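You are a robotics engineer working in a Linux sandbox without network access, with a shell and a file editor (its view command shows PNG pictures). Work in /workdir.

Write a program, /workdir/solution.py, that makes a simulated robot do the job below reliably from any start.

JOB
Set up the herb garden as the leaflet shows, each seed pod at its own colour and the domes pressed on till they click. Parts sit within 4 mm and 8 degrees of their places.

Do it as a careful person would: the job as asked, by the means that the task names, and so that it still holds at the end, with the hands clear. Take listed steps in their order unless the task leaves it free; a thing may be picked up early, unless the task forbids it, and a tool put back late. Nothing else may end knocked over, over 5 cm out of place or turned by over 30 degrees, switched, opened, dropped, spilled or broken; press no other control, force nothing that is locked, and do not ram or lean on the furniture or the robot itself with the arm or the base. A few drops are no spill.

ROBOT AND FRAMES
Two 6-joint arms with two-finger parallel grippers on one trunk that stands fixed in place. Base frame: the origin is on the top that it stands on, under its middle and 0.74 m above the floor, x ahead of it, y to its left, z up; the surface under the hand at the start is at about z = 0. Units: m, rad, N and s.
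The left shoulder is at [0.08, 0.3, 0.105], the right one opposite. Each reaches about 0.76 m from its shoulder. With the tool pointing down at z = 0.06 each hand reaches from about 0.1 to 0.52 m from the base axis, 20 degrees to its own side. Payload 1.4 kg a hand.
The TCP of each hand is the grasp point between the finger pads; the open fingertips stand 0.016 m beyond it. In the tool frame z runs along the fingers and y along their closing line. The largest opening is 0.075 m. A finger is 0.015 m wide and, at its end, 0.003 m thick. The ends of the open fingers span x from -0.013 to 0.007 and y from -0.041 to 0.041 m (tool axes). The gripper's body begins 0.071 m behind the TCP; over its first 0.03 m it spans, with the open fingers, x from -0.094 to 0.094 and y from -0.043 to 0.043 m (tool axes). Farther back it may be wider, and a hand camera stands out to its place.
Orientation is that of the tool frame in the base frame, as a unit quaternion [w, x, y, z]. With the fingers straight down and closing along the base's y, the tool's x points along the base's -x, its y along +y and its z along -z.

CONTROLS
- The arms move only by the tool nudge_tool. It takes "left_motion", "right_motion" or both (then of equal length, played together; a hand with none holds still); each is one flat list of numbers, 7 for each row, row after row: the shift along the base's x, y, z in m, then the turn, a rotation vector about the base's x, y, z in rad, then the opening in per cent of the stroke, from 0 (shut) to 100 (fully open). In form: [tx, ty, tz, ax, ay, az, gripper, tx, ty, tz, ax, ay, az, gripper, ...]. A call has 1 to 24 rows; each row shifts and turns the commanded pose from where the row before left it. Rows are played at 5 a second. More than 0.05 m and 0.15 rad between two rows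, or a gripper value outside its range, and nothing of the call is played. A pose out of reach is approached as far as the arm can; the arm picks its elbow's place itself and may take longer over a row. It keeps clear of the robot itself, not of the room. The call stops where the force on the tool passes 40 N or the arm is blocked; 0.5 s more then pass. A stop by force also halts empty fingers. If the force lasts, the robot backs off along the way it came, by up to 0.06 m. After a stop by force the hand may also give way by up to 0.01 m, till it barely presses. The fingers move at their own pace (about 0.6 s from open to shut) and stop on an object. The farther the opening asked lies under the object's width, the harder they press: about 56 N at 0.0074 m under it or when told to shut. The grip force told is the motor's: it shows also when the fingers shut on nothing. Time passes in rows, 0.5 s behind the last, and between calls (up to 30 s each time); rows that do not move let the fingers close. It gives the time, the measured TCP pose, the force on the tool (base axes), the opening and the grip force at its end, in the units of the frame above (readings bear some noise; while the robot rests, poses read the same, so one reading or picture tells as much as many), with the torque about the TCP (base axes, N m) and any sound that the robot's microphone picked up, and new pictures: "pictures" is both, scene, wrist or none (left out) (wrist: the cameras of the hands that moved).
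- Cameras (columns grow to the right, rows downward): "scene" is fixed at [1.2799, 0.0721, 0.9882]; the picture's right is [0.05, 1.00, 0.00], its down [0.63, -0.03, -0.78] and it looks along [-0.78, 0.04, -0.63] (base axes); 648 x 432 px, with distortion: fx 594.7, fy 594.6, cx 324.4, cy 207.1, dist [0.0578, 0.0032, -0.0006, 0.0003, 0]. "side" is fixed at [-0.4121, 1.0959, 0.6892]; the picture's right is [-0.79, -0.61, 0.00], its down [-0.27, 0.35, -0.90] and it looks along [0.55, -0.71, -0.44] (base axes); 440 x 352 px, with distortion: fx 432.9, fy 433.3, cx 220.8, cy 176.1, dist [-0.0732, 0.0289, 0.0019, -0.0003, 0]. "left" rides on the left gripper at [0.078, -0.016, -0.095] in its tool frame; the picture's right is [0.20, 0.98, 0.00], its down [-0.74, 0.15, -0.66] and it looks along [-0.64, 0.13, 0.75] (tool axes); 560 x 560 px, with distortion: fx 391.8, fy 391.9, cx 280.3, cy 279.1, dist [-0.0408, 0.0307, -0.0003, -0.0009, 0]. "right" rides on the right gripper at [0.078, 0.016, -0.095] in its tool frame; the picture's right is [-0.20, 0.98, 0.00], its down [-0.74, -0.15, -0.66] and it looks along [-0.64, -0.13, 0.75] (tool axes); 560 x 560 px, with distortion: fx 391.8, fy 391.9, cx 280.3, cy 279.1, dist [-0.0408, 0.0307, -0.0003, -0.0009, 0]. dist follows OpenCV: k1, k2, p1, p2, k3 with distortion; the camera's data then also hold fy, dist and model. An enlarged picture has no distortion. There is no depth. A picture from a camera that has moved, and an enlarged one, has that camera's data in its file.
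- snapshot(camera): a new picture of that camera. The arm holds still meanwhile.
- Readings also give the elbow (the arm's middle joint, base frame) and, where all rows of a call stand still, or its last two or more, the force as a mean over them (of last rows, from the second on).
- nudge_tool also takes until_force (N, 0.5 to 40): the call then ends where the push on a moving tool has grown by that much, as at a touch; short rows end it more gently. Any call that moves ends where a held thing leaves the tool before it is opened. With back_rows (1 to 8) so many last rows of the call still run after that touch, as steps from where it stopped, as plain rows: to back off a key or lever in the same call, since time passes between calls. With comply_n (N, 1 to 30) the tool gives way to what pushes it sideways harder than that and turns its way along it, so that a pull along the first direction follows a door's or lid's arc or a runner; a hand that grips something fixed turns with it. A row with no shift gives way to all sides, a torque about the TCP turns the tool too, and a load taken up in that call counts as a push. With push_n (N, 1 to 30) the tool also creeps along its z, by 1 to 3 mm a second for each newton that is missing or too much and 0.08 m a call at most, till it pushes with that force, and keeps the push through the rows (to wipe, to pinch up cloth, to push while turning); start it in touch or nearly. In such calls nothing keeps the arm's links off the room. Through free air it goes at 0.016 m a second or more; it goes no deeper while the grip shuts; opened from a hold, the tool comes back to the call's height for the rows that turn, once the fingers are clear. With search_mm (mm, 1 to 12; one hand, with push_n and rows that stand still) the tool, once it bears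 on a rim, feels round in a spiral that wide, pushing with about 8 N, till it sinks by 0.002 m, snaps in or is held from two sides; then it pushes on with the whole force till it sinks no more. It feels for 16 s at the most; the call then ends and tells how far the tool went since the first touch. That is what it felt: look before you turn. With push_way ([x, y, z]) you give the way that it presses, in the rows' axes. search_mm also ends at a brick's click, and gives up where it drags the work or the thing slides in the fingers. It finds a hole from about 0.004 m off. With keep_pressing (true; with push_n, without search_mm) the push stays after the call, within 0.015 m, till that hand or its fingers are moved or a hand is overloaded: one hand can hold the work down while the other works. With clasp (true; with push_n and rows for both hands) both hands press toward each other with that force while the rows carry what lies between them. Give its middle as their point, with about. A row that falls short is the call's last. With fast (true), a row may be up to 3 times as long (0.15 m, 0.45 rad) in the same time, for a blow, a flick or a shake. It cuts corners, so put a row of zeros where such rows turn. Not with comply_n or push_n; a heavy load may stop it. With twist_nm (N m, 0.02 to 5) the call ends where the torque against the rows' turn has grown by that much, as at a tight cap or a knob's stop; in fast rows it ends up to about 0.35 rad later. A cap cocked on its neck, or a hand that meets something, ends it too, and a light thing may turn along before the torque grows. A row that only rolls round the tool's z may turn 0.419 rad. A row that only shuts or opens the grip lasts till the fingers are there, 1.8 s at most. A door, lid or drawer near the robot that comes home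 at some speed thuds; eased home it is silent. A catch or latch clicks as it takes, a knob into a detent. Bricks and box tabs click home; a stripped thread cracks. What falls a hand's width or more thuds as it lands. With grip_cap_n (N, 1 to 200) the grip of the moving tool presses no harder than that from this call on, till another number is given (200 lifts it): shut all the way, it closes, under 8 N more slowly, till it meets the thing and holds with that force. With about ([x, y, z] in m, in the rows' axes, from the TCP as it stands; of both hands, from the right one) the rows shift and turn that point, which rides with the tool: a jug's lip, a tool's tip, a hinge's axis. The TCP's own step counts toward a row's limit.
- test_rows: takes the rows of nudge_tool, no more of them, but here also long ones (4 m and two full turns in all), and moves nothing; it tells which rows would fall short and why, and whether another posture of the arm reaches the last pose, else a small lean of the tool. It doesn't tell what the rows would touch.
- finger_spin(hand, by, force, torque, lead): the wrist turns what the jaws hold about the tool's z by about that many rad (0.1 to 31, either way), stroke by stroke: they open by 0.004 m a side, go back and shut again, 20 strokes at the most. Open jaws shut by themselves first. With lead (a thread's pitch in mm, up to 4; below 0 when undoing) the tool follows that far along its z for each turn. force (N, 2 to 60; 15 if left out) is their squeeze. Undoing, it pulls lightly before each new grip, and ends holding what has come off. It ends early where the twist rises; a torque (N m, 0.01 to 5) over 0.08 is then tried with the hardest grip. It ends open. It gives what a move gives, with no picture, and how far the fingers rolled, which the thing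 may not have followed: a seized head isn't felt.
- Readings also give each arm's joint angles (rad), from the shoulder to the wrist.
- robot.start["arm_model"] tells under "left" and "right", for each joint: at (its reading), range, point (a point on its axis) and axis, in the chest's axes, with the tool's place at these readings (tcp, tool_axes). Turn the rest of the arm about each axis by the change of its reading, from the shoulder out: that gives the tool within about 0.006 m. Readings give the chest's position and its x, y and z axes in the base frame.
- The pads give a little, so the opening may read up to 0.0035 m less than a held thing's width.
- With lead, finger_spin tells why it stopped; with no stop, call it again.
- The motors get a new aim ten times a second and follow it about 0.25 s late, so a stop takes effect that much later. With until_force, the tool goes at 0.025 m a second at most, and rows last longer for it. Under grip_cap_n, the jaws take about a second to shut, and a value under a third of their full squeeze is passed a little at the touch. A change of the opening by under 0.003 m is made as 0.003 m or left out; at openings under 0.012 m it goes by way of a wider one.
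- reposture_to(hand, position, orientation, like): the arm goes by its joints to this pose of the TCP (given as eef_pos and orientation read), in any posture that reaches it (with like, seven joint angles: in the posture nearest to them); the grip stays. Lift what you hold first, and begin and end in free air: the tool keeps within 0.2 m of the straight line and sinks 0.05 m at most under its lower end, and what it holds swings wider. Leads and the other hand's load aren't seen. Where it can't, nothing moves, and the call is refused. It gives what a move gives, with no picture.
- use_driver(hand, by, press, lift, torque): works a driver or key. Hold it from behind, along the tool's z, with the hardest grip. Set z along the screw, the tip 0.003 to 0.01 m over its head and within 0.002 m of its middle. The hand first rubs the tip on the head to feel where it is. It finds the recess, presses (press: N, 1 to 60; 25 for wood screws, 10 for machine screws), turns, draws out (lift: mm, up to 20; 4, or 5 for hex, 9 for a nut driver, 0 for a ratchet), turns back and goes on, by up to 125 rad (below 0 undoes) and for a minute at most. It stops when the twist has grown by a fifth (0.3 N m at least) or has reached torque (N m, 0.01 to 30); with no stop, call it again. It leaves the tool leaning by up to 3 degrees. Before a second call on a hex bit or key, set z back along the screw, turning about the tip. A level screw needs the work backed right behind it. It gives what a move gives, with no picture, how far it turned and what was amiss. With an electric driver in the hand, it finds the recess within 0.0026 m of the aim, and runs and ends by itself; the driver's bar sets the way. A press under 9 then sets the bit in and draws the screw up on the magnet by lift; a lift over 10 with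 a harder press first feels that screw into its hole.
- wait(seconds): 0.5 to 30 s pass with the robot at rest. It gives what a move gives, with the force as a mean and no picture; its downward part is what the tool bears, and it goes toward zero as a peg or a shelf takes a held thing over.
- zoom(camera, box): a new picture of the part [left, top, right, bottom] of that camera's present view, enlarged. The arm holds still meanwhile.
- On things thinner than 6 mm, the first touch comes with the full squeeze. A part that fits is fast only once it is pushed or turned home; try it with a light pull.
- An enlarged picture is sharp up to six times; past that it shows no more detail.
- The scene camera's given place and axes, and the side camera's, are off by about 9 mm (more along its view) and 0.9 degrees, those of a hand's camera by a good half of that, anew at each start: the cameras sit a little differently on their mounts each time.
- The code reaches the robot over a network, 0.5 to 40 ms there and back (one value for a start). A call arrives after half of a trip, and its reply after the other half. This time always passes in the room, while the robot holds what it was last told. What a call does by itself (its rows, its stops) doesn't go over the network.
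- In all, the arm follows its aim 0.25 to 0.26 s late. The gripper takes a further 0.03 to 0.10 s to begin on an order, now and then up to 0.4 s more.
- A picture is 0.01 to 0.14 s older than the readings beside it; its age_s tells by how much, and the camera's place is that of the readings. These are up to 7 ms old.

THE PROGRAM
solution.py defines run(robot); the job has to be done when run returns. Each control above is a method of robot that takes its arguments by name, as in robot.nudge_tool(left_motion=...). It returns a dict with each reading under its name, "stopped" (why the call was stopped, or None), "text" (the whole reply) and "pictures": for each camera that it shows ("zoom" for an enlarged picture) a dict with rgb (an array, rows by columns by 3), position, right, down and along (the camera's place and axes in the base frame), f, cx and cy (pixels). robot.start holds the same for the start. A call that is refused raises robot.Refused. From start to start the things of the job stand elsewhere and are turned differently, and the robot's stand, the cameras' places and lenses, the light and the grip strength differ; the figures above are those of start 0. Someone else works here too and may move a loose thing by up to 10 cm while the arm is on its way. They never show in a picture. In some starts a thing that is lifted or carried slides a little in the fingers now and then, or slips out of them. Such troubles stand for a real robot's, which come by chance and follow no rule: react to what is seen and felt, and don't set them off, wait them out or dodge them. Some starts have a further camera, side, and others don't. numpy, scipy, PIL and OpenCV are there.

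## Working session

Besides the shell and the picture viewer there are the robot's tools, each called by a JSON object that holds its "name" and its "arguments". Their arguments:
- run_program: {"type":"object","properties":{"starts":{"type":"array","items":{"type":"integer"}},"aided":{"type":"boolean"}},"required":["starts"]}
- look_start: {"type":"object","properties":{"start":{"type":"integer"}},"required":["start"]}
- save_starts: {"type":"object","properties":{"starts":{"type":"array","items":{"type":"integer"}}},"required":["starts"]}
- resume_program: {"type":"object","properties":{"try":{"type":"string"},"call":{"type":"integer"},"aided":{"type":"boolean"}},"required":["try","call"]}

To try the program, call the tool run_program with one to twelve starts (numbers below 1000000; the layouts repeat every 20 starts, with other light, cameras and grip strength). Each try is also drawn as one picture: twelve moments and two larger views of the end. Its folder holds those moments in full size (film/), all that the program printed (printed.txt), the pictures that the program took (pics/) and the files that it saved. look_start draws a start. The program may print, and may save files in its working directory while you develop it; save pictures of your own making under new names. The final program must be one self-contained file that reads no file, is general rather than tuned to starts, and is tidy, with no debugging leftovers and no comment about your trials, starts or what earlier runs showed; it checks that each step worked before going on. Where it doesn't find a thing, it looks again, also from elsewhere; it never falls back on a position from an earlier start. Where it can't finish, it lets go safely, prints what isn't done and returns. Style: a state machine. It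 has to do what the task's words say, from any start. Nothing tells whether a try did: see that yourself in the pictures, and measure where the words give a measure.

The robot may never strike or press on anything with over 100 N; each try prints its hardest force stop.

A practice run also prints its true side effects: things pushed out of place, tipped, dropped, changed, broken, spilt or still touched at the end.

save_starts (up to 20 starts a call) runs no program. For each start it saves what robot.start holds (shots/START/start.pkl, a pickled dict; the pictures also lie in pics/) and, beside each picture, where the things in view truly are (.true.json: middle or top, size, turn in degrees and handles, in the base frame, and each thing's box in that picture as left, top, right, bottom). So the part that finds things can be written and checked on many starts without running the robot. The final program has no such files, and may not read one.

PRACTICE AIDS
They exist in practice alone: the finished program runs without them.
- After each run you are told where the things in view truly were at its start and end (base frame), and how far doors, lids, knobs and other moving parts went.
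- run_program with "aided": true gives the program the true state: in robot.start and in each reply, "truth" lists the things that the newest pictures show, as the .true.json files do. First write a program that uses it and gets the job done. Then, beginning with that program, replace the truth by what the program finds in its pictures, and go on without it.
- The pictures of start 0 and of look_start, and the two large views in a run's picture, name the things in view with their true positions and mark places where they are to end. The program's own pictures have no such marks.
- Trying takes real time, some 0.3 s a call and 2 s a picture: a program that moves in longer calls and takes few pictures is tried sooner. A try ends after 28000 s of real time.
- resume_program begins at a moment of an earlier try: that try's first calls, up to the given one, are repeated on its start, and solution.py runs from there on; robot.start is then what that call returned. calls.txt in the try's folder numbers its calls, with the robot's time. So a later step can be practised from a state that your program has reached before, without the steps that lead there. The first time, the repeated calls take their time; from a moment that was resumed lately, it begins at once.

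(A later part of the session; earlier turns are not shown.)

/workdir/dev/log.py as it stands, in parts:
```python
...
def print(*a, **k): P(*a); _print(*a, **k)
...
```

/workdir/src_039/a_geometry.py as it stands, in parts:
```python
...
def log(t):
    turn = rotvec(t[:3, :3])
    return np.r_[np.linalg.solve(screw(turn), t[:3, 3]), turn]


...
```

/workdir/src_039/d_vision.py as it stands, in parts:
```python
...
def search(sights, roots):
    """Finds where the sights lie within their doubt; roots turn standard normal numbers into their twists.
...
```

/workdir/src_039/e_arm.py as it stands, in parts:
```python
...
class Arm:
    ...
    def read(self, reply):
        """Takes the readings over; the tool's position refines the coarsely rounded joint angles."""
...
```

```bash
cd /workdir && cat > dev/t15.py <<'EOF'
import glob,re,numpy as np
rows=[]
for f in sorted(glob.glob('/workdir/runs/03[1459]_*/log.txt')):
    T=open(f).read()
    for m in re.finditer(r'plan (\w+) cost \S+ tilt (\d+) az (-?\d+)>(-?\d+) \(0, 0, (\d+)\) from \[(.*?)\]\nREACH n=(\d+) t=\d+ dome\n(.*?)(?=CHOOSE)',T,re.S):
        b=m[8]; g=re.search(r'grip_c=(\d+).*? w (\S+) g (\d+)',b)
        if not g: continue
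        ws=[float(x) for x in re.findall(r'until_=12.* w (\S+) g',b.split('RELEASE')[0])]
        tries=len(re.findall(r'until_=12',re.split(r'RELEASE|CARRY.*\nALIGN.*\n.*\n.*\nINSERT n=\d+ t=\d+ dome\n.*\n.*push_n=5',b)[0]))
        hand=re.findall(r'hand \[(.*?)\]',b.split('GRASP')[1].split('CARRY')[0])
        sq=re.search(r'SQUASH (\S+)',b)
        rows.append((f.split('/')[-2],int(m[7]),m[1],int(m[2]),int(m[3]),int(m[4]),int(m[5]),m[6],int(g[1]),float(g[2]),int(g[3]),ws[-1] if ws else 0,tries,sq and sq[1],hand[-1] if hand else ''))
for r in rows:
    if r[0][:3]=='039': print(*r)
import pickle; pickle.dump(rows,open('/tmp/rows.pkl','wb'))
import collections
for cap in (7,8,9): print(cap,sorted(r[9] for r in rows if r[8]==cap))
EOF
python dev/t15.py
```

```text
039_start161 410 left 30 -15 -14 36 462. -60. 14.]
REACH n=37 t=65 pump
@43 pump:81/9 hand [-4.3 -1.7 36. 0.3 -0.4 -0.5]
settle [2.2 2. ]
@46 pump:77/10 hand [-0.7 4.3 39.4 -0.3 0.1 -0.2]
settle [0.9]
@48 pump:77/10 hand [-0.4 1.2 40.7 -0. 0. 0.1]
@50 pump:79/9 hand [ 2.5 -0.6 -2.6 -0. 0.2 -0. ]
settle [1.7 1. ]
@53 pump:76/8 hand [-0.4 -0.7 -1.3 0.1 -0.3 -0.1]
GRASP n=53 t=126 pump
#55 grip_c=20 F [-5 4 -1] w 11.2 g 25 z 68.6
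@56 pump:76/6 hand [-2. 0.4 -2.2 0.2 -0.3 -0.5]
@58 pump:86/7 hand [-2.1 0.5 -2.3 0.5 0.4 -0.5]
CARRY n=58 t=131 pump
ALIGN n=61 t=140 pump
@62 pump:83/7 tank:80/3 hand [-2.1 0.5 -2.3 0.7 0.4 -0.1] seat [-1.5 0.1 87. -0.2 0. -0.2]
@64 pump:75/6 tank:73/2 hand [-2.2 0.6 -2.1 0.8 0.4 -0.1] seat [-1.7 -0.5 9.1 0.1 1.1 -0. ]
settle [1. 0.6]
@67 pump:78/6 tank:80/2 hand [-2.3 0.7 -2.1 0.9 0.3 -0.2] seat [-0.6 0.4 12. -0.2 0.2 0.1]
INSERT n=67 t=147 pump
#68 until_=12 F [1 1 1] w 11.2 g 26 z 59.8
@69 pump:75/5 tank:76/1 hand [-2.6 0.6 -1.7 0.8 0.4 -0.2] seat [ 0. -0.8 2.8 -0.2 0.1 -0.1]
#70 push_n=8 F [-2 2 10] w 11.2 g 26 z 58.1
@72 pump:72/4 tank:80/1 hand [-2.5 0.4 -1.9 0.6 1.2 -0.2] seat [-0.3 -0.7 1.5 -0.1 0.5 -0.1]
RELEASE n=72 t=153 pump
CHECK n=74 t=156 pump
@75 pump:73/9 tank:69/3 hand [-1.3 1.3 38.5 1. 1.8 -0.6] seat [ 0.1 -0.9 1.2 -0.3 0.8 -0.1]
CHOOSE n=75 t=156
plan left cost 2.4 tilt 0 az 1>-89 (23, 0, 9.5) from [315. 412. 16.]
REACH n=75 t=156 deck
@79 deck:80/7 hand [ 1. 0.3 39.2 0.5 0.3 -0.1]
@81 deck:81/5 hand [ 0.5 -0.2 0.1 -0. -0.1 0.1]
GRASP n=81 t=164 deck
#83 grip_c=40 F [3 0 0] w 9.8 g 37 z 42.7
@84 deck:81/5 hand [ 0.5 0.2 0. 0.1 -0. 0.1]
@86 deck:79/5 hand [ 0.5 0.1 -0.1 -0. 0. 0.1]
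CARRY n=86 t=169 deck
ALIGN n=89 t=179 deck
@90 tank:73/3 deck:76/5 hand [ 0.5 0.1 -0.1 0. -0. 0.1] seat [-0.5 1.9 46.6 0.3 0.5 0.1]
@92 tank:77/5 deck:70/5 hand [ 0.4 0.1 -0. 0.1 -0.1 0.1] seat [ 0.4 -1.8 12.4 -0.2 0.1 0. ]
settle [1.9 0.7 1.4 0.5]
@97 tank:84/5 deck:75/5 hand [ 0.4 0.1 -0. 0.1 -0. 0.1] seat [ 0.2 0.8 15. -0.1 -0.3 0.2]
INSERT n=97 t=189 deck
#98 until_=12 F [2 0 2] w 9.8 g 37 z 93.4
@99 tank:84/5 deck:74/5 hand [ 0.4 0.1 -0.2 0.2 0. 0.1] seat [-0.3 -0.2 1. 0.1 0. -0.4]
#100 push_n=8 F [ 1 -1 8] w 9.8 g 37 z 92.0
@102 tank:85/5 deck:70/5 hand [ 0.4 0.1 -0.3 0.9 0.2 0.1] seat [-0.4 -0.1 0.4 0.2 0.4 -0.3]
RELEASE n=102 t=195 deck
CHECK n=104 t=198 deck
@105 tank:79/5 deck:74/7 hand [ 0.3 0.9 37.3 0.2 -0.4 -0.1] seat [-0.4 -0.1 0.4 -0. 0.4 -0.2]
CHOOSE n=105 t=198
plan right cost 3.9 tilt 25 az 0>45 (0, 0, 55) from [ 461. -151. 3.]
REACH n=105 t=198 gauge
@111 gauge:83/8 hand [ 0.1 -1.5 40.8 0. -0. -0.1]
@113 gauge:92/8 hand [-1.3 0.8 -1.8 -0.4 -0.5 0.3]
GRASP n=113 t=218 gauge
#115 grip_c=10 F [-2 -1 0] w 24.5 g 12 z 74.9
@116 gauge:90/6c29 hand [-1.8 -0.4 -2.8 -1.4 -0.5 0.8]
@118 gauge:90/9 hand [-1.7 -0.5 -2.6 -1.4 -2.1 0.8]
CARRY n=118 t=224 gauge
ALIGN n=121 t=232 gauge
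@122 gauge:83/8 tank:66/4 hand [-1.6 -0.5 -2.5 -1.2 -2.3 0.7] seat [-4.9 -0.6 68.4 -0.2 0.9 0.3]
settle [1.5 1.2 0.9 0.7]
@127 gauge:82/9 tank:70/3 hand [-1.6 -0.5 -2.5 -1.2 -2.2 0.7] seat [ 0.5 0.9 68.6 0.1 -0.1 0.1]
@129 gauge:84/9 tank:61/3 hand [-1.7 -0.5 -2.5 -1.2 -2.2 0.7] seat [ 0. 1. 57.7 0.2 -0.2 0.1]
settle [2. 0.9 0.8 0.9]
@134 gauge:81/9 tank:66/3 hand [-1.7 -0.5 -2.5 -1.2 -2.2 0.7] seat [ 0.4 1.1 55.8 0. -0. 0.2]
INSERT n=134 t=250 gauge
#135 until_=12 F [4 6 2] w 24.5 g 12 z 97.2
@136 gauge:80/4 tank:58/2 hand [-1.7 -0.4 -2.6 -1.2 -1.6 0.7] seat [-0.5 0.5 2.7 -0.3 0.4 -0. ]
#137 push_n=6 F [5 6 8] w 24.1 g 12 z 94.0
@139 gauge:87/4 tank:66/2 hand [-1.6 -0.3 -3.2 -1.2 0.1 0.5] seat [-1. 0.7 0.3 -0.1 0.7 -0. ]
RELEASE n=139 t=258 gauge
CHECK n=141 t=261 gauge
@142 gauge:90/6 tank:61/4 hand [-4.6 -3.2 34.2 -1.2 -0.7 0. ] seat [-1.2 0.8 0.7 -0.1 0.5 -0. ]
CHOOSE n=142 t=261
plan left cost 2.8 tilt 15 az -45>-44 (0, 0, 48.5) from [381. -42. 3.]
REACH n=142 t=261 pot
@148 pot:69/7 hand [ 3.3 -1. 34. -0.4 -0.6 0.3]
settle [4.3 0.9 1.8]
@152 pot:68/7 hand [ 0.7 1.3 40.3 -0.1 -0. -0. ]
@154 pot:72/7 hand [-0.9 1.2 1.1 -0.2 -0.1 -0. ]
GRASP n=154 t=289 pot
#156 grip_c=7 F [-2 1 0] w 39.9 g 10 z 73.0
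@157 pot:69/6 hand [-1. -0.2 1.3 -1.8 -0.6 0.4]
@159 pot:72/7 hand [-0.7 -0.4 0.9 -2. -0.1 0.4]
CARRY n=159 t=294 pot
ALIGN n=162 t=304 pot
@163 pot:66/7 tank:68/7 hand [-0.6 -0.4 0.7 -1.8 0. 0.4] seat [-0.3 1.7 62.3 0.1 0.1 0.2]
@165 pot:65/7 tank:67/7 hand [-0.5 -0.4 0.6 -1.8 0. 0.4] seat [-0.5 -0.5 47.3 0.1 -0.4 -0.1]
settle [0.5]
@167 pot:68/7 tank:68/7 hand [-0.5 -0.4 0.5 -1.8 0.1 0.4] seat [ 0.3 0.1 47.5 -0.1 0.2 -0.1]
INSERT n=167 t=308 pot
#168 until_=12 F [2 1 4] w 39.9 g 10 z 95.7
@169 pot:70/6 tank:74/5 hand [-0.2 -0.4 0.3 -1.7 -0.5 0.4] seat [-1.1 -0.1 -0.2 -0.2 0.4 -0. ]
#170 push_n=4 F [1 0 8] w 39.9 g 10 z 95.5
@172 pot:70/6 tank:74/5 hand [-0.3 -0.4 0.4 -1.7 -0.8 0.4] seat [-0.9 -0.3 -0.2 -0.4 0.2 0. ]
RELEASE n=172 t=316 pot
CHECK n=174 t=319 pot
@175 pot:73/7 tank:71/7 hand [ 0.8 0.3 39.4 -1.5 -1.2 -0. ] seat [-1.4 -0.2 0.5 -0.7 0.3 0. ]
CHOOSE n=175 t=319
plan left cost 3.0 tilt 25 az -45>-15 (0, 0, 48.5) from [ 381. -106. 3.]
REACH n=175 t=319 pot
@179 pot:72/7 hand [-2.9 -0.7 37. -0.3 -0.9 -0. ]
settle [1.3 3.8 1.7]
@183 pot:74/7 hand [ 0.5 -1.3 41.1 0.1 0.2 0.2]
@185 pot:63/7 hand [-1.3 -0.2 -1.4 0.1 -0.7 -0.1]
GRASP n=185 t=335 pot
#187 grip_c=7 F [0 0 0] w 39.9 g 10 z 72.0
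@188 pot:68/6 hand [-1.2 0.2 -0.7 0.1 -0.8 -0.1]
@190 pot:67/8 hand [-1.2 0.1 -0.9 -0. -0.3 -0.1]
CARRY n=190 t=340 pot
ALIGN n=193 t=350 pot
@194 pot:68/8 tank:85/2 hand [-1.1 0.1 -0.9 0.1 -0.3 -0.1] seat [-2.7 1.1 61.1 -0.6 0.1 -0.3]
settle [1.6]
@196 pot:67/8 tank:82/2 hand [-1.1 0.1 -0.9 0. -0.3 -0.1] seat [ 1.3 0.8 60.7 0.1 0.2 0. ]
@198 pot:70/8 tank:75/3 hand [-1.1 0.1 -1. -0.1 -0.3 -0. ] seat [-1. -0.1 47. 0.2 -0.2 -0.3]
settle [1.8 0.7 0.9 1.1]
@203 pot:68/8 tank:79/3 hand [-1. 0.1 -1. -0.1 -0.2 -0. ] seat [ 0.3 -0.5 47.8 -0.1 0. -0.2]
INSERT n=203 t=361 pot
#204 until_=12 F [0 2 3] w 39.9 g 10 z 94.4
@205 pot:73/5 tank:62/4 hand [-0.9 0.1 -1.1 0.1 -0.6 -0.1] seat [-0. -1.1 -0.6 -0.1 0.1 0.2]
#206 push_n=4 F [ 0 0 11] w 39.9 g 10 z 94.0
@208 pot:72/6 tank:62/4 hand [-0.9 0.1 -1.1 0.1 -0.6 -0.1] seat [ 0.1 -1.1 -0.6 -0.2 0. 0.2]
RELEASE n=208 t=369 pot
CHECK n=210 t=372 pot
@211 pot:71/7 tank:75/5 hand [-2.1 -0.5 40.7 0.4 -1.7 -0.2] seat [-0.5 -0.8 -0.1 -0.5 -0.1 0.2]
CHOOSE n=211 t=372
plan right cost 3.3 tilt 30 az 30>60 (0, 0, 48.5) from [ 380. -169. 3.]
REACH n=211 t=372 pot
@214 pot:69/7 hand [-0.3 2. 37.1 -0.1 -0.7 0.1]
@216 pot:67/7 hand [-1.6 1. -0.8 -0.1 0.1 -0.1]
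GRASP n=216 t=383 pot
#218 grip_c=7 F [ 2 0 -1] w 40.3 g 9 z 70.6
@219 pot:70/6 hand [-2. -0.4 -0.4 -0.8 0.1 0.2]
@221 pot:73/8 hand [-1.9 -0.5 -0.4 -1. -0.1 0.4]
CARRY n=221 t=388 pot
ALIGN n=224 t=398 pot
@225 pot:72/8 tank:70/4 hand [-1.9 -0.5 -0.4 -1. 0.1 0.4] seat [-1. 2.1 62.8 -0.3 -0.2 0.2]
@227 pot:72/8 tank:67/4 hand [-1.9 -0.4 -0.5 -0.9 0.2 0.4] seat [-1.4 2.3 47.7 0.1 -0. 0.2]
settle [0.9 0.2 0.2]
@231 pot:67/8 tank:66/4 hand [-1.9 -0.4 -0.5 -0.9 0.2 0.4] seat [ 0.8 -0.8 46.2 0.1 -0.2 -0.1]
settle [0.6 0.2]
@234 pot:72/8 tank:70/4 hand [-1.9 -0.4 -0.5 -0.9 0.2 0.4] seat [ 0.1 0.3 48.3 0. 0. 0.1]
INSERT n=234 t=410 pot
#235 until_=12 !! stopped in row 3 (right hand): the force on the tool changed by as much as was asked; the commanded pose now lies on the row's line, as far along as the tool go F [3 7 4] w 40.3 g 9 z 142.5
@237 pot:70/8 tank:68/4 hand [-1.8 -0.4 -0.7 -0.9 0.2 0.4] seat [ 0.5 1.5 42.7 0.1 -0.1 0.1]
#239 until_=12 F [1 0 2] w 40.3 g 8 z 102.4
@240 pot:69/6 tank:55/4 hand [-1.8 -0.4 -0.6 -1.1 0.1 0.5] seat [ 1.2 1.7 3.4 0. -0.3 0. ]
#241 push_n=4 F [2 4 8] w 40.3 g 9 z 97.9
@243 pot:53/5 tank:60/4 hand [-3. -0.3 -3.3 -1.3 0.8 0.6] seat [ 1.2 1.8 2.2 0.3 -0.2 0. ]
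RELEASE n=243 t=426 pot
CHECK n=246 t=430 pot
@247 pot:53/6 tank:62/5 hand [-10.1 1. 30.8 -1.1 -2.2 0.1] seat [ 2.2 1.8 2.1 0.6 -1.6 0. ]
CHOOSE n=247 t=430
plan right cost 2.8 tilt 20 az -0>60 (0, 0, 48.5) from [ 379. -232. 3.]
REACH n=247 t=430 pot
@251 pot:70/7 hand [ 1.4 -2. 37. 0.2 -0.1 0.4]
settle [0.5]
@253 pot:69/7 hand [-0. -1.5 38.8 0.2 -0.4 -0. ]
@255 pot:68/7c22 hand [-2. 1.7 -0.5 -0.1 -0.5 -0. ]
settle [0.6]
@257 pot:69/7c27 hand [-0.1 -0.8 0.2 0.1 0.3 0.3]
GRASP n=257 t=445 pot
#259 grip_c=7 F [2 0 0] w 40.3 g 10 z 71.9
@260 pot:68/6 hand [-0.3 -0.2 0.8 0.7 0.2 0.1]
@262 pot:69/8 hand [-0.2 -0.1 0.6 0.9 0.8 0. ]
CARRY n=262 t=450 pot
ALIGN n=265 t=460 pot
@266 pot:67/8 tank:70/7 hand [-0.1 0.1 0.5 1.1 0.8 -0. ] seat [ 1.7 0.8 62.4 -0.5 -0.3 0.1]
@268 pot:68/8 tank:69/7 hand [-0. 0.1 0.4 1.2 0.9 -0. ] seat [-1.1 0.5 47.7 -0.1 -0.1 0.1]
settle [0.8 1.4 0.6]
@272 pot:67/8 tank:72/7 hand [-0. 0.1 0.3 1.1 0.9 -0. ] seat [ 0.1 -0.4 48.8 -0.1 -0.1 -0.3]
INSERT n=272 t=467 pot
#273 until_=12 F [4 5 1] w 40.3 g 10 z 103.6
@274 pot:66/5 tank:59/6 hand [ 0. 0.1 0.3 1.2 0.6 -0.1] seat [ 0. 1.3 4. -0.2 -0.2 -0.1]
#275 push_n=4 F [4 4 6] w 40.3 g 10 z 98.6
@277 pot:70/5 tank:58/6 hand [ 0. 0.1 -0.3 1.3 2.1 -0. ] seat [ 0. 1.3 0.3 -0.2 0.2 -0.1]
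RELEASE n=277 t=475 pot
CHECK n=279 t=478 pot
@280 pot:65/7 tank:62/7 hand [-2. -1.5 37.3 1. 1.2 0.3] seat [-0.5 1.1 0.5 -0. -0.1 -0.1]
CHOOSE n=280 t=478
plan left cost 3.7 tilt 25 az -60>0 (0, 0, 56) from [ 303. -169. 4.]
REACH n=280 t=478 green pod
@285 green:87/8 hand [ 1.4 1.1 39.9 0. 0.8 0.4]
@287 green:91/8 hand [ 2.4 0.8 3.9 0. 0.6 -0.3]
settle [2.4 0.8]
@290 green:89/8 hand [-0.9 -2.4 -1.9 0.3 0. 0.1]
settle [2.6 1.8 4.2 0.5]
@295 green:90/8 hand [ 0.9 -0.3 1.2 0.1 -0.1 0. ]
GRASP n=295 t=512 green pod
#297 grip_c=7 F [ 1 -1 1] w 23.1 g 8 z 83.9
@298 green:92/7 hand [ 0.6 0.1 1.1 0.4 0.3 -0.2]
@300 green:87/8 hand [ 0.7 0.2 1.5 0.4 -1. -0.2]
CARRY n=300 t=517 green pod
ALIGN n=304 t=529 green pod
@305 green:93/8 tank:74/3 hand [ 0.7 0.2 1.4 0.4 -1. -0.2] seat [-2.8 -0.5 66.2 -0.5 0.4 -0.3]
@307 green:93/8 tank:75/3 hand [ 0.8 0.2 1.4 0.4 -1. -0.2] seat [-0.5 -0.9 53.7 -0.3 -0. 0.1]
INSERT n=307 t=530 green pod
#308 until_=12 F [1 0 2] w 23.1 g 7 z 112.4
@309 green:93/4 tank:77/4 hand [ 0.8 0.3 1.2 0.3 -1.1 -0.1] seat [ 0.2 -0.1 3.7 -0.1 -0.1 -0.1]
#310 push_n=4 F [2 0 9] w 22.7 g 6 z 108.2
@312 green:94/4 tank:75/4 hand [ 1.3 0. -0.7 0.3 0.6 -0. ] seat [-0.6 0.7 0.8 0.4 0.3 -0.1]
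RELEASE n=312 t=538 green pod
CHECK n=314 t=541 green pod
@315 green:94/5 tank:80/4 hand [ 0.8 -1.4 41.6 0.4 0.4 -0.1] seat [-0.6 0.9 0.3 0.4 -0.1 -0.1]
CHOOSE n=315 t=541
plan left cost 3.1 tilt 15 az -60>-15 (0, 0, 56) from [304. -45. 4.]
REACH n=315 t=541 purple pod
@317 purple:90/8 hand [-3.6 -2.9 38.5 0.7 -1. 0.1]
settle [1.7]
@319 purple:90/8 hand [ 1.7 0.6 40.2 0. 0.1 0. ]
@321 purple:90/8 hand [-0.5 0.6 -1.6 -0. 0. -0.1]
GRASP n=321 t=551 purple pod
#323 grip_c=7 F [-1 1 -1] w 23.1 g 7 z 78.5
@324 purple:92/6 hand [-0.6 -0. -1.9 -0.3 0.4 0. ]
@326 purple:86/8 hand [-0.6 -0.1 -1.6 -0.5 -0.5 0.1]
CARRY n=326 t=556 purple pod
ALIGN n=329 t=565 purple pod
@330 purple:88/8 tank:82/4 hand [-0.6 -0.2 -1.7 -0.6 -0.5 0.1] seat [-1.8 0.1 65.8 -0.3 0.1 0.1]
@332 purple:89/8 tank:78/4 hand [-0.6 -0.2 -1.7 -0.6 -0.5 0.1] seat [-0.1 0.5 54. 0.1 -0.1 -0.1]
INSERT n=332 t=566 purple pod
#333 until_=12 F [1 0 3] w 23.1 g 7 z 105.7
@334 purple:90/3 tank:69/4 hand [-0.7 -0.2 -1.8 -0.5 -0.3 0.1] seat [1.1 1. 0.2 1.1 0.4 0. ]
#335 push_n=4 F [ 2 -2 8] w 23.1 g 7 z 105.4
@337 purple:90/3 tank:67/5 hand [-0.5 -0.3 -2.5 -0.5 0.6 0.1] seat [0.6 1.1 0.9 1.5 0.7 0. ]
RELEASE n=337 t=575 purple pod
CHECK n=339 t=578 purple pod
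@340 purple:95/5 tank:74/6 hand [ 0.4 -0.6 37.7 -0.3 -0.9 0. ] seat [0.2 1.4 0.6 0.5 0.1 0. ]
CHOOSE n=340 t=578
plan right cost 3.9 tilt 30 az 15>60 (0, 0, 56) from [ 302. -232. 4.]
REACH n=340 t=578 yellow pod
@343 yellow:88/8 hand [ 3.7 0.1 39.2 0.1 0.4 -0.2]
settle [2.6 1.7]
@346 yellow:88/8 hand [-2. -0.9 38.2 -0. -0.5 0.5]
@348 yellow:88/8 hand [-0.3 1.2 1. -0.1 -0. 0.2]
GRASP n=348 t=592 yellow pod
#350 grip_c=7 F [ 0 -1 0] w 22.7 g 8 z 83.4
@351 yellow:88/7 hand [ 1.3 -0.1 2.1 -0.8 0.5 0.5]
@353 yellow:85/9 hand [ 1.2 -0.2 2.4 -0.8 -0.1 0.6]
CARRY n=353 t=598 yellow pod
ALIGN n=356 t=607 yellow pod
@357 yellow:86/9 tank:70/5 hand [ 1.2 -0.3 2.4 -0.9 -0. 0.6] seat [ 2. 0.7 66.5 0.2 -0.2 0.1]
@359 yellow:85/9 tank:72/5 hand [ 1.3 -0.3 2.3 -0.9 -0. 0.6] seat [ 0.1 0.2 52.7 0.1 -0.1 0. ]
settle [0.4 0.1]
@362 yellow:86/9 tank:76/5 hand [ 1.3 -0.3 2.3 -0.9 -0. 0.6] seat [ 1.6 -2. 51.4 -0.2 0. -0.1]
settle [1.1 0.4 0.3]
@366 yellow:83/7 tank:74/5 hand [ 1.3 -0.3 2.2 -0.9 -0. 0.6] seat [ 1. -0.1 51.1 -0. 0.1 -0. ]
INSERT n=366 t=619 yellow pod
#367 until_=12 F [4 6 2] w 22.7 g 8 z 122.4
@368 yellow:89/5 tank:62/5 hand [ 1.3 -0.3 2.2 -0.9 0.2 0.6] seat [-1.6 1.2 6.2 0.2 -0.1 0.2]
#369 push_n=4 F [3 4 5] w 22.7 g 8 z 114.5
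@371 yellow:92/3 tank:60/4 hand [ 1.4 -0.1 1.1 -1.1 2.6 0.6] seat [-0.3 1.2 -0.3 -0. 1.1 0.2]
RELEASE n=371 t=627 yellow pod
CHECK n=373 t=631 yellow pod
@374 yellow:97/5 tank:65/5 hand [-2. -2.7 39.1 -1.6 2.1 0.3] seat [ 0.1 1. -0.5 -0. 1.1 0.2]
CHOOSE n=374 t=631
plan left cost 3.2 tilt 15 az -60>-45 (0, 0, 56) from [ 303. -107. 4.]
REACH n=374 t=631 pink pod
@379 pink:92/8 hand [ 0.4 -0.4 35.9 -0.4 -0.6 -0.2]
settle [2.1 1.8 1.2]
@383 pink:93/8 hand [-0.8 -0.4 40.5 0.1 -0.2 -0.1]
@385 pink:91/8 hand [ 2.2 1.9 1.5 0. 0.1 -0.3]
settle [0.4]
@387 pink:92/8 hand [ 0.3 -0.6 0.6 0.1 0.2 0.3]
GRASP n=387 t=661 pink pod
#389 grip_c=7 F [-2 4 1] w 22.7 g 10 z 82.9
@390 pink:92/7 hand [0.4 0.1 0.7 0.7 0.4 0.2]
@392 pink:89/8 hand [ 0.4 0.2 1. 0.7 -0.8 0.1]
CARRY n=392 t=667 pink pod
ALIGN n=395 t=674 pink pod
@396 pink:89/8 tank:73/2 hand [ 0.5 0.2 0.8 0.7 -0.8 0.2] seat [-1.5 -1.6 65.4 0. -0.2 -0.4]
settle [0.7]
@398 pink:89/8 tank:75/2 hand [ 0.6 0.2 0.8 0.7 -0.8 0.2] seat [ 0.7 -0.3 65.2 0. -0. 0.1]
@400 pink:88/8 tank:74/2 hand [ 0.6 0.2 0.8 0.7 -0.8 0.2] seat [-0.8 -0. 54.5 -0.2 -0.1 -0.4]
settle [0.5]
@402 pink:87/8 tank:76/2 hand [ 0.6 0.2 0.8 0.7 -0.8 0.2] seat [ 0.6 0.3 52.6 0.1 0.1 0.1]
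INSERT n=402 t=680 pink pod
#403 until_=12 F [-1 1 3] w 22.7 g 10 z 109.4
@404 pink:89/3 tank:87/2 hand [ 0.4 0.2 0.6 0.5 -0.4 0.2] seat [-0.3 -1.2 0. 0.4 0.3 0.2]
#405 push_n=4 F [ 2 -2 9] w 22.7 g 10 z 109.2
@407 pink:90/3 tank:87/1 hand [0.3 0.1 0.5 0.3 0. 0.3] seat [-0.2 -0.8 0.1 0.8 0.3 0.2]
RELEASE n=407 t=688 pink pod
CHECK n=409 t=692 pink pod
@410 pink:94/5 tank:81/2 hand [-0.1 0. 36.8 0.3 -1.1 0.2] seat [-0.4 -0.7 0.3 0.3 -0. 0.2]
CHOOSE n=410 t=692
plan left cost 2.1 tilt 5 az -75>-30 (0, 0, 11) from [229. -44. 15. 9 45.5 9 45.5 9 1.01 -0.8 0.2 -1.4 0.3 -0.4 -0.2
039_start161 527 left 10 -76 -45 11 230. -49. 16. 9 45.1 10 45.5 6 1.30 -0.1 0.1 -1.2 0.1 0. 0.1
039_start161 604 left 10 -60 -59 11  229. -106. 15. 9 46.9 7 46.9 9 0.58  0.8 0.3 0.3 0.4 -0.1 0.6
039_start161 732 left 10 -106 -44 11  228. -105. 16. 9 45.8 9 45.5 9 0.72 -0. 0.1 1.2 -0.2 -0.1 -0.2
039_start161 858 left 10 -76 -45 11  229. -104. 15. 9 45.1 11 45.1 9 1.44  0.3 0. 0.6 -0.2 0.6 -0.1
039_start161 961 left 10 -61 -44 11  229. -104. 15. 9 46.5 10 46.5 1 1.73  1.3 -0. 2. 0.3 0.7 -0. 
039_start161 1001 left 15 -76 -45 11  228. -169. 15. 9 45.1 12 45.1 10 0.86  1.1 0.2 -0.8 0. 0.1 -0. 
< truncated lines 295-1677 >
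...1 -1.5 61.1 -0. -0. -0.3]
#204 !! head pan, tilt: [0.288, 0.927] F [5 7 3] w 40.1 g 10 z 152.2
@205 pot:67/8 tank:65/4 hand [-0.3 -0.1 1.2 0.2 0.5 -0.1] seat [-0.9 0.5 49.5 0.3 -0.1 0.1]
INSERT n=205 t=342 pot
#206 until_=12 !! head pan, tilt: [0.288, 0.927] F [4 7 2] w 40.1 g 10 z 106.1
@207 pot:65/6 tank:72/4 hand [-0.4 -0.2 1.3 0.1 0.2 -0. ] seat [-1. 1.6 3.3 0.5 -0.3 0.3]
#208 push_n=4 !! head pan, tilt: [0.288, 0.927] F [4 6 6] w 40.1 g 9 z 101.1
#209 !! head pan, tilt: [0.288, 0.927] F [-2 -5 -4] w 40.1 g 10 z 101.4
@210 pot:65/6 tank:73/4 hand [-0.2 0.1 -0.1 0.4 2.6 -0.1] seat [-0.6 1.4 -0.1 0.1 0. 0.3]
RELEASE n=210 t=350 pot
#211 !! head pan, tilt: [0.288, 0.927] F [ 0 -3 -2] w 56.0 g 0 z 101.1
#212 !! head pan, tilt: [0.288, 0.927] F [ 1 1 -1] w 56.0 g 0 z 132.0
CHECK n=212 t=353 pot
@213 pot:68/6 tank:71/5 hand [-4.8 0.9 38.6 0.4 1.6 -0.1] seat [-0.7 0.9 0. -0. 0.1 0.3]
CHOOSE n=213 t=353
plan right cost 2.8 tilt 20 az -0>53 (0, 0, 48.5) from [ 387. -230. 3.]
REACH n=213 t=353 pot
#214 !! head pan, tilt: [0.288, 0.927] F [-2 -5 -2] w 56.0 g 0 z 153.9
#215 !! head pan, tilt: [0.288, 0.927] F [3 2 2] w 56.0 g 0 z 152.2
#216 !! head pan, tilt: [0.288, 0.927] F [-1 0 2] w 56.0 g 0 z 103.1
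@217 pot:70/7 hand [-2.6 -3.4 36.8 0.1 -0.8 0.2]
#218 !! head pan, tilt: [0.288, 0.927] F [-1 1 3] w 56.0 g 0 z 108.1
settle [1.5]
@219 pot:71/7 hand [ 0.4 -2.1 41.2 0.3 0.3 0.3]
#220 !! head pan, tilt: [0.288, 0.927] F [-1 1 1] w 56.0 g 0 z 69.2
@221 pot:72/7 hand [-0.4 0. -0.2 0.1 -0.3 -0.1]
GRASP n=221 t=366 pot
#222 !! head pan, tilt: [0.288, 0.927] F [2 0 0] w 56.0 g 0 z 69.5
#223 grip_c=7 !! head pan, tilt: [0.288, 0.927] F [2 1 0] w 41.0 g 6 z 69.5
@224 pot:73/6 hand [-0.6 -0. 0. 0.1 -0.6 -0. ]
#225 !! head pan, tilt: [0.288, 0.927] F [-1 0 -3] w 41.0 g 5 z 93.5
@226 pot:72/8 hand [-0.6 -0.1 -0. 0. -0.3 0. ]
CARRY n=226 t=371 pot
#227 !! head pan, tilt: [0.288, 0.927] F [-5 0 -5] w 41.0 g 5 z 227.3
#228 !! head pan, tilt: [0.288, 0.927] F [-4 -5 -7] w 41.0 g 6 z 233.8
#229 !! head pan, tilt: [0.288, 0.927] F [6 7 3] w 41.0 g 5 z 159.2
ALIGN n=229 t=380 pot
@230 pot:67/8 tank:74/7 hand [-0.5 0. -0.2 -0. -0.3 0. ] seat [-0.1 -1.1 58. -0.6 0.1 -0.2]
#231 !! head pan, tilt: [0.288, 0.927] F [4 6 3] w 41.0 g 6 z 149.2
@232 pot:68/8 tank:74/7 hand [-0.4 0. -0.3 -0. -0.3 0.1] seat [-0.6 1.5 48.3 0.2 -0. 0.2]
#233 !! head pan, tilt: [0.288, 0.927] F [5 5 3] w 41.0 g 6 z 147.3
#234 !! head pan, tilt: [0.288, 0.927] F [5 6 4] w 41.0 g 5 z 148.8
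#235 !! head pan, tilt: [0.288, 0.927] F [6 6 2] w 41.0 g 6 z 148.2
settle [1.9 0.9 0.5]
@236 pot:69/8 tank:76/7 hand [-0.3 -0. -0.3 -0.1 -0.2 0.1] seat [-0. -0.6 47.3 0.1 -0.1 -0.1]
INSERT n=236 t=388 pot
#237 until_=12 !! head pan, tilt: [0.288, 0.927] F [5 5 2] w 41.0 g 6 z 103.8
@238 pot:70/5 tank:75/5 hand [-0.2 -0. -0.5 -0.1 -0.4 0.1] seat [-0.8 -0.4 3.1 0.3 -0.3 -0. ]
#239 push_n=4 !! head pan, tilt: [0.288, 0.927] F [5 5 6] w 41.0 g 6 z 99.3
#240 !! head pan, tilt: [0.288, 0.927] F [ 0 -1 -1] w 41.0 g 5 z 99.4
@241 pot:75/5 tank:73/5 hand [-0.2 0. -1.3 0.1 1. 0.1] seat [-0.4 -0. -0. 0. -0.1 -0. ]
RELEASE n=241 t=395 pot
#242 !! head pan, tilt: [0.288, 0.927] F [-2 -2 -1] w 56.0 g 0 z 99.5
#243 !! head pan, tilt: [0.288, 0.927] F [ 0 0 -3] w 56.0 g 0 z 134.7
CHECK n=243 t=399 pot
@244 pot:68/7 tank:72/7 hand [-1.6 -0.5 36.2 0.4 0.8 -0. ] seat [-0.8 -0.4 0.5 -0.3 -0. -0. ]
CHOOSE n=244 t=399
plan left cost 3.6 tilt 25 az -61>-7 (0, 0, 56) from [ 310. -168. 4.]
REACH n=244 t=399 green pod
#245 !! head pan, tilt: [0.288, 0.927] F [ 5 -1 6] w 56.0 g 0 z 241.6
#246 !! head pan, tilt: [0.288, 0.927] F [2 2 1] w 56.0 g 0 z 252.2
#247 !! head pan, tilt: [0.288, 0.927] F [-8 4 -6] w 39.5 g 0 z 196.4
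#248 !! head pan, tilt: [0.288, 0.927] F [-3 5 -2] w 39.5 g 0 z 116.5
@249 green:88/8 hand [ 0.9 -0.4 37.3 -1. -0.6 0. ]
#250 !! head pan, tilt: [0.288, 0.927] F [1 2 2] w 39.5 g 0 z 81.1
@251 green:91/8 hand [-1.2 0.1 -0.8 -0.1 -0.5 -0.4]
GRASP n=251 t=420 green pod
#252 !! head pan, tilt: [0.288, 0.927] F [-2 5 -2] w 39.5 g 0 z 80.3
#253 grip_c=7 !! head pan, tilt: [0.288, 0.927] F [-2 4 1] w 23.2 g 7 z 81.4
@254 green:92/6 hand [-2. 0.3 -1.3 0.4 -0.3 -0.6]
#255 !! head pan, tilt: [0.288, 0.927] F [-4 7 -3] w 23.2 g 7 z 101.8
@256 green:88/8 hand [-2. 0.4 -1.1 0.5 -1. -0.7]
CARRY n=256 t=425 green pod
#257 !! head pan, tilt: [0.288, 0.927] F [ 2 -5 3] w 23.2 g 6 z 230.2
#258 !! head pan, tilt: [0.288, 0.927] F [-3 0 -4] w 23.2 g 6 z 232.7
#259 !! head pan, tilt: [0.288, 0.927] F [3 0 2] w 23.2 g 6 z 232.7
#260 !! head pan, tilt: [0.288, 0.927] F [4 1 2] w 23.2 g 7 z 170.4
ALIGN n=260 t=436 green pod
@261 green:92/8 tank:84/3 hand [-1.9 0.4 -1.3 0.4 -1.1 -0.6] seat [-1. -1.7 67. -0.3 -0.4 -0.2]
#262 !! head pan, tilt: [0.288, 0.927] F [ 2 -1 2] w 23.2 g 7 z 158.3
@263 green:92/8 tank:85/3 hand [-1.9 0.3 -1.3 0.4 -1.1 -0.6] seat [-0.5 -1.2 55. -0.3 -0.1 -0.4]
#264 !! head pan, tilt: [0.288, 0.927] F [4 0 2] w 23.2 g 7 z 155.9
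#265 !! head pan, tilt: [0.288, 0.927] F [4 0 2] w 23.2 g 7 z 156.6
#266 !! head pan, tilt: [0.288, 0.927] F [3 1 2] w 23.2 g 6 z 155.8
settle [0.8 1.2 0.3]
@267 green:92/8 tank:86/3 hand [-1.8 0.3 -1.4 0.4 -1.2 -0.6] seat [ 0.7 0.6 52.6 -0.2 -0.1 0.2]
INSERT n=267 t=443 green pod
#268 until_=12 !! head pan, tilt: [0.288, 0.927] F [2 1 4] w 23.2 g 7 z 103.6
@269 green:92/3 tank:83/4 hand [-1.8 0.3 -1.4 0.3 -1.1 -0.6] seat [ 0.2 -0.5 0.2 0.5 0.3 0. ]
#270 push_n=4 !! head pan, tilt: [0.288, 0.927] F [2 0 8] w 23.2 g 7 z 103.3
#271 !! head pan, tilt: [0.288, 0.927] F [-1 1 0] w 23.2 g 7 z 103.7
@272 green:92/3 tank:81/4 hand [-1.8 0.3 -1.6 0.4 -0.9 -0.6] seat [ 0. -0.5 0.3 0.4 0.3 0. ]
RELEASE n=272 t=452 green pod
#273 !! head pan, tilt: [0.288, 0.927] F [-2 1 0] w 39.1 g 0 z 104.0
#274 !! head pan, tilt: [0.288, 0.927] F [ 0 1 -2] w 39.1 g 0 z 140.7
CHECK n=274 t=454 green pod
@275 green:94/5 tank:85/4 hand [-3.6 1. 39.9 -0. -1.7 -0.4] seat [-0.2 -0.3 -0.3 0.3 -0.1 0. ]
CHOOSE n=275 t=454
plan left cost 3.1 tilt 15 az -60>-22 (0, 0, 56) from [310. -44. 4.]
REACH n=275 t=454 purple pod
#276 !! head pan, tilt: [0.288, 0.927] F [-2 4 -2] w 39.1 g 0 z 119.2
#277 !! head pan, tilt: [0.288, 0.927] F [ 1 -3 2] w 39.1 g 0 z 119.8
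@278 purple:91/8 hand [ 2. -0.3 40.5 -0.1 0.3 0.1]
#279 !! head pan, tilt: [0.288, 0.927] F [0 0 2] w 39.1 g 0 z 79.5
@280 purple:89/8 hand [ 0.9 -1.1 -1. 0. -0.1 0.4]
GRASP n=280 t=463 purple pod
#281 !! head pan, tilt: [0.288, 0.927] F [ 3 -4 1] w 39.1 g 0 z 79.8
#282 grip_c=7 !! head pan, tilt: [0.288, 0.927] F [-1 0 0] w 23.2 g 7 z 79.7
@283 purple:88/7 hand [ 0.7 0.5 -1.4 1.6 0.3 -0. ]
#284 !! head pan, tilt: [0.288, 0.927] F [-3 5 -2] w 23.2 g 7 z 101.4
@285 purple:89/9 hand [ 0.7 0.7 -1.1 1.9 -0.5 -0.1]
CARRY n=285 t=468 purple pod
#286 !! head pan, tilt: [0.288, 0.927] F [ 2 -3 2] w 23.2 g 6 z 231.4
#287 !! head pan, tilt: [0.288, 0.927] F [ 3 -3 3] w 23.2 g 6 z 230.0
#288 !! head pan, tilt: [0.288, 0.927] F [4 0 3] w 23.2 g 7 z 172.5
ALIGN n=288 t=476 purple pod
@289 purple:90/8 tank:90/3 hand [ 0.7 0.8 -1.2 1.9 -0.5 -0.1] seat [-1.9 -2.4 67.3 -0.4 0.1 -0. ]
#290 !! head pan, tilt: [0.288, 0.927] F [4 0 3] w 23.2 g 6 z 169.3
settle [1.4]
@291 purple:89/8 tank:87/3 hand [ 0.8 0.7 -1.3 1.9 -0.6 -0.1] seat [ 0.7 1. 64.1 -0.1 -0.2 0.2]
#292 !! head pan, tilt: [0.288, 0.927] F [3 0 2] w 23.2 g 6 z 159.1
@293 purple:89/8 tank:86/4 hand [ 0.8 0.7 -1.3 1.8 -0.5 -0.1] seat [-1.4 -0.5 53.9 0.1 0. 0. ]
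#294 !! head pan, tilt: [0.288, 0.927] F [4 0 2] w 23.2 g 6 z 157.5
#295 !! head pan, tilt: [0.288, 0.927] F [ 5 -1 2] w 23.2 g 6 z 157.7
settle [0.8 0.5]
@296 purple:88/9 tank:86/4 hand [ 0.8 0.7 -1.4 1.8 -0.5 -0.1] seat [-0.5 -0.8 52.3 -0.1 0.2 -0.1]
INSERT n=296 t=484 purple pod
#297 until_=12 !! head pan, tilt: [0.288, 0.927] F [1 0 4] w 23.2 g 6 z 105.7
@298 purple:87/3 tank:71/4 hand [ 0.7 0.7 -1.4 1.8 -0.3 -0.1] seat [-0.4 0.2 0.2 0.7 0.6 -0. ]
#299 push_n=4 !! head pan, tilt: [0.288, 0.927] F [ 3 -1 9] w 23.0 g 5 z 104.3
#300 !! head pan, tilt: [0.288, 0.927] F [-1 2 0] w 23.0 g 5 z 104.6
@301 purple:75/3 tank:71/4 hand [ 0.8 0.6 -3.1 1.9 1.2 -0.1] seat [-1.7 2. 0.9 1.5 1. -0. ]
RELEASE n=301 t=493 purple pod
#302 !! head pan, tilt: [0.288, 0.927] F [-2 1 -2] w 39.0 g 0 z 104.9
#303 !! head pan, tilt: [0.288, 0.927] F [ 2 1 -2] w 39.0 g 0 z 143.2
CHECK n=303 t=496 purple pod
@304 purple:92/5 tank:73/7 hand [-0.2 1.6 37.4 1.7 -1.4 -0. ] seat [-2. 2.3 0.2 0.5 0. -0. ]
CHOOSE n=304 t=496
plan left cost 4.3 tilt 40 az -60>-36 (0, 0, 56) from [ 309. -230. 4.]
REACH n=304 t=496 yellow pod
#305 !! head pan, tilt: [0.288, 0.927] F [-2 4 -1] w 39.0 g 0 z 122.2
#306 !! head pan, tilt: [0.288, 0.927] F [ 2 -4 2] w 39.0 g 0 z 108.4
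@307 yellow:85/8 hand [-3.7 -0.9 36.6 0.4 -0.4 -0.1]
#308 !! head pan, tilt: [0.288, 0.927] F [-3 6 -1] w 39.0 g 0 z 116.1
#309 !! head pan, tilt: [0.288, 0.927] F [-3 6 -2] w 39.0 g 0 z 113.4
settle [2.5 1.5]
@310 yellow:86/8 hand [ 0.5 4.2 40.7 -0.7 -0. 0. ]
#311 !! head pan, tilt: [0.288, 0.927] F [-4 7 -2] w 39.0 g 0 z 111.6
settle [0.4]
@312 yellow:86/8 hand [-0.3 0.2 39.2 0. -0.1 0.1]
#313 !! head pan, tilt: [0.288, 0.927] F [-4 7 -1] w 39.0 g 0 z 82.4
@314 yellow:85/8 hand [-0.4 -1.4 0.8 0.2 -0.3 0.1]
GRASP n=314 t=511 yellow pod
#315 !! head pan, tilt: [0.288, 0.927] F [-2 4 0] w 39.0 g 0 z 82.9
#316 grip_c=7 !! head pan, tilt: [0.288, 0.927] F [0 0 0] w 23.2 g 7 z 84.1
@317 yellow:91/7 hand [ 1.1 0.4 0.9 1.2 0.1 -0.7]
#318 !! head pan, tilt: [0.288, 0.927] F [-2 6 -2] w 23.2 g 7 z 107.4
@319 yellow:90/9 hand [ 1.1 0.6 1. 1.5 -0.4 -1. ]
CARRY n=319 t=516 yellow pod
#320 !! head pan, tilt: [0.288, 0.927] F [ 0 2 -3] w 23.2 g 7 z 206.7
#321 !! head pan, tilt: [0.288, 0.927] F [ 3 -3 2] w 23.2 g 7 z 199.8
#322 !! head pan, tilt: [0.288, 0.927] F [ 2 -1 2] w 23.2 g 7 z 171.7
ALIGN n=322 t=526 yellow pod
@323 yellow:88/9 tank:84/3 hand [ 1.2 0.6 0.8 1.4 -0.4 -0.9] seat [-0.8 -0.3 65.7 -0.2 -0.1 0.1]
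#324 !! head pan, tilt: [0.288, 0.927] F [-1 -1 2] w 23.2 g 7 z 154.9
@325 yellow:92/7 tank:85/3 hand [ 1.3 0.6 0.6 1.4 -0.4 -0.9] seat [-0.3 0.1 48.7 0.7 0.4 -0.1]
#326 !! head pan, tilt: [0.288, 0.927] F [3 0 2] w 23.2 g 7 z 160.5
settle [0.5]
@327 yellow:87/9 tank:86/3 hand [ 1.4 0.6 0.6 1.4 -0.5 -0.9] seat [ 0.9 0.9 54.5 -0.2 -0.2 0.5]
#328 !! head pan, tilt: [0.288, 0.927] F [2 0 2] w 23.2 g 7 z 159.3
settle [0.5]
@329 yellow:88/9 tank:87/3 hand [ 1.4 0.6 0.6 1.4 -0.5 -0.9] seat [-0.2 0.3 53.1 -0. 0.1 0.1]
INSERT n=329 t=531 yellow pod
#330 until_=12 !! head pan, tilt: [0.288, 0.927] F [1 1 3] w 23.2 g 7 z 105.9
@331 yellow:94/4 tank:64/4 hand [ 1.2 0.6 0.5 1.4 -0.2 -0.9] seat [ 1. -1.7 0.1 0.5 0.2 -0. ]
#332 push_n=4 !! head pan, tilt: [0.288, 0.927] F [0 1 7] w 23.2 g 6 z 105.1
#333 !! head pan, tilt: [0.288, 0.927] F [-1 1 1] w 23.2 g 7 z 105.3
@334 yellow:93/4 tank:57/3 hand [ 2. 0.5 -1.9 1.6 1.3 -0.9] seat [ 0.6 -0.5 0.6 0.7 0.3 -0. ]
RELEASE n=334 t=539 yellow pod
#335 !! head pan, tilt: [0.288, 0.927] F [-3 3 0] w 39.1 g 0 z 103.5
#336 !! head pan, tilt: [0.288, 0.927] F [-1 0 -2] w 39.1 g 0 z 128.4
#337 !! head pan, tilt: [0.288, 0.927] F [ 0 -1 -2] w 39.1 g 0 z 135.1
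CHECK n=337 t=544 yellow pod
@338 yellow:95/5 tank:63/4 hand [ 0.4 2.1 38.6 1.6 0.7 -0.7] seat [ 0.6 -0.4 0.3 0.6 0.4 -0. ]
CHOOSE n=338 t=544
plan left cost 3.2 tilt 20 az -60>-37 (0, 0, 56) from [ 310. -105. 4.]
REACH n=338 t=544 pink pod
#339 !! head pan, tilt: [0.288, 0.927] F [-3 7 -3] w 39.1 g 0 z 114.5
@340 pink:92/8 hand [-2. -1.9 36.4 0.3 -0.9 0.3]
#341 !! head pan, tilt: [0.288, 0.927] F [1 1 2] w 39.1 g 0 z 119.3
settle [1.2]
@342 pink:92/8 hand [ 1.2 -0.2 40.7 0. 0.2 0.1]
#343 !! head pan, tilt: [0.288, 0.927] F [0 0 1] w 39.1 g 0 z 79.7
@344 pink:95/8 hand [-0.8 0.1 -1.3 -0.1 -0.3 0. ]
GRASP n=344 t=552 pink pod
#345 !! head pan, tilt: [0.288, 0.927] F [-2 2 -1] w 39.1 g 0 z 80.0
#346 grip_c=7 !! head pan, tilt: [0.288, 0.927] F [0 1 0] w 23.0 g 10 z 80.1
@347 pink:90/6 hand [-0.6 0.3 -1.5 0.2 -0.1 -0.1]
#348 !! head pan, tilt: [0.288, 0.927] F [-4 6 -2] w 23.0 g 11 z 100.7
@349 pink:88/8 hand [-0.5 0.3 -1.4 0.2 -1. -0. ]
CARRY n=349 t=557 pink pod
#350 !! head pan, tilt: [0.288, 0.927] F [ 0 -2 2] w 23.0 g 11 z 234.7
#351 !! head pan, tilt: [0.288, 0.927] F [ 3 -4 5] w 23.0 g 10 z 230.6
#352 !! head pan, tilt: [0.288, 0.927] F [ 3 -3 3] w 23.0 g 11 z 172.3
ALIGN n=352 t=564 pink pod
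@353 pink:91/8 tank:87/3 hand [-0.5 0.3 -1.4 0.1 -1. -0. ] seat [-2.1 -2.6 65.5 -0.2 -0.2 -0.3]
#354 !! head pan, tilt: [0.288, 0.927] F [ 4 -3 2] w 23.0 g 11 z 171.2
settle [0.8]
@355 pink:89/8 tank:87/3 hand [-0.5 0.3 -1.4 0.1 -1. -0. ] seat [ 1. 0.3 64.3 -0.1 0. -0.1]
#356 !! head pan, tilt: [0.288, 0.927] F [ 5 -3 3] w 23.0 g 10 z 160.8
@357 pink:89/8 tank:86/3 hand [-0.4 0.2 -1.5 0.1 -1. -0. ] seat [ 1.1 0.6 53.9 -0.2 -0.3 0.2]
#358 !! head pan, tilt: [0.288, 0.927] F [ 5 -2 3] w 23.0 g 11 z 159.1
settle [0.1]
@359 pink:88/8 tank:87/3 hand [-0.4 0.2 -1.5 0.1 -1. -0. ] seat [ 0.2 -0.3 52.3 0.1 0.1 0.3]
INSERT n=359 t=570 pink pod
#360 until_=12 !! head pan, tilt: [0.288, 0.927] F [-2 4 -1] w 23.0 g 11 z 106.2
@361 pink:93/3 tank:81/3 hand [-0.5 0.2 -1.5 0.1 -0.9 -0. ] seat [-0.4 -0.2 -0.1 0.3 0.1 0.1]
#362 push_n=4 !! head pan, tilt: [0.288, 0.927] F [1 0 8] w 23.0 g 10 z 105.9
#363 !! head pan, tilt: [0.288, 0.927] F [-4 4 -1] w 23.0 g 10 z 106.1
@364 pink:73/3 tank:84/3 hand [ 0.5 0. -3.5 0.1 1.2 -0.1] seat [-1.3 0.4 1.4 1.4 0.8 0. ]
RELEASE n=364 t=578 pink pod
#365 !! head pan, tilt: [0.288, 0.927] F [0 0 0] w 39.0 g 0 z 106.4
#366 !! head pan, tilt: [0.288, 0.927] F [ 0 1 -3] w 39.0 g 0 z 140.0
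#367 !! head pan, tilt: [0.288, 0.927] F [-2 4 -4] w 39.0 g 0 z 144.2
CHECK n=367 t=583 pink pod
@368 pink:93/5 tank:86/4 hand [ 1.7 0.7 36.9 0.1 0. -0.1] seat [-1.3 0.7 0.6 0.3 0.3 0. ]
CHOOSE n=368 t=583
plan left cost 2.1 tilt 5 az -75>-7 (0, 0, 11) from [236. -43. 16. 9 45.2 10 45.2 7 1.44 -0. 0.3 0.3 0.2 -0.2 0. 
039_start178 459 left 10 -60 -52 11  236. -105. 16. 9 46.9 8 46.9 1 1.30 -0.8 0.2 -0.4 -0.1 0.3 -0.2
039_start178 501 left 15 -75 -51 11  235. -168. 15. 9 45.2 11 45.2 9 0.86 -0.8 0.3 -0.6 0.1 -0.1 0.1
039_start178 619 right 20 -75 53 11  235. -230. 15. 9 45.2 10 45.2 10 1.73 -0. 0. 0.2 0.1 -0.1 -0.2
039_start178 740 right 21 -75 38 11  233. -231. 16. 9 45.6 8 45.6 2 1.15 -0.9 -0.2 -2.9 -0.6 0.5 0.2
7 [45.2, 45.3, 45.3, 45.4, 45.4, 45.6, 45.6, 45.6, 45.6, 45.7, 45.8, 45.8, 45.8, 46.0, 46.9, 46.9, 47.1, 47.3, 47.4, 47.4, 47.5, 47.5, 47.5, 47.5, 47.7]
8 [45.4, 45.4, 45.4, 45.4, 45.4, 45.4, 45.4, 45.5, 45.5, 45.5, 45.5, 45.5, 45.5, 45.5, 45.5, 45.5, 45.6, 45.6, 45.6, 45.6, 45.6, 45.7, 45.9, 45.9, 45.9, 45.9, 45.9, 46.1, 46.2, 46.2, 46.4, 46.4, 46.6, 46.6, 46.6, 46.7, 46.7, 46.8, 46.9, 47.0, 47.0, 47.0, 47.1, 47.1, 47.1, 47.2, 47.2, 47.2, 47.3, 47.3, 47.3, 47.3, 47.3, 47.3, 47.3, 47.3, 47.3, 47.4, 47.5, 47.5, 47.7]
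9 [45.1, 45.1, 45.1, 45.1, 45.2, 45.2, 45.2, 45.2, 45.3, 45.3, 45.4, 45.5, 45.5, 45.6, 45.6, 45.6, 45.6, 45.8, 45.8, 46.5, 46.5, 46.7, 46.7, 46.7, 46.8, 46.8, 46.9, 46.9, 46.9, 47.2, 47.2, 47.3, 47.3, 47.6]
```

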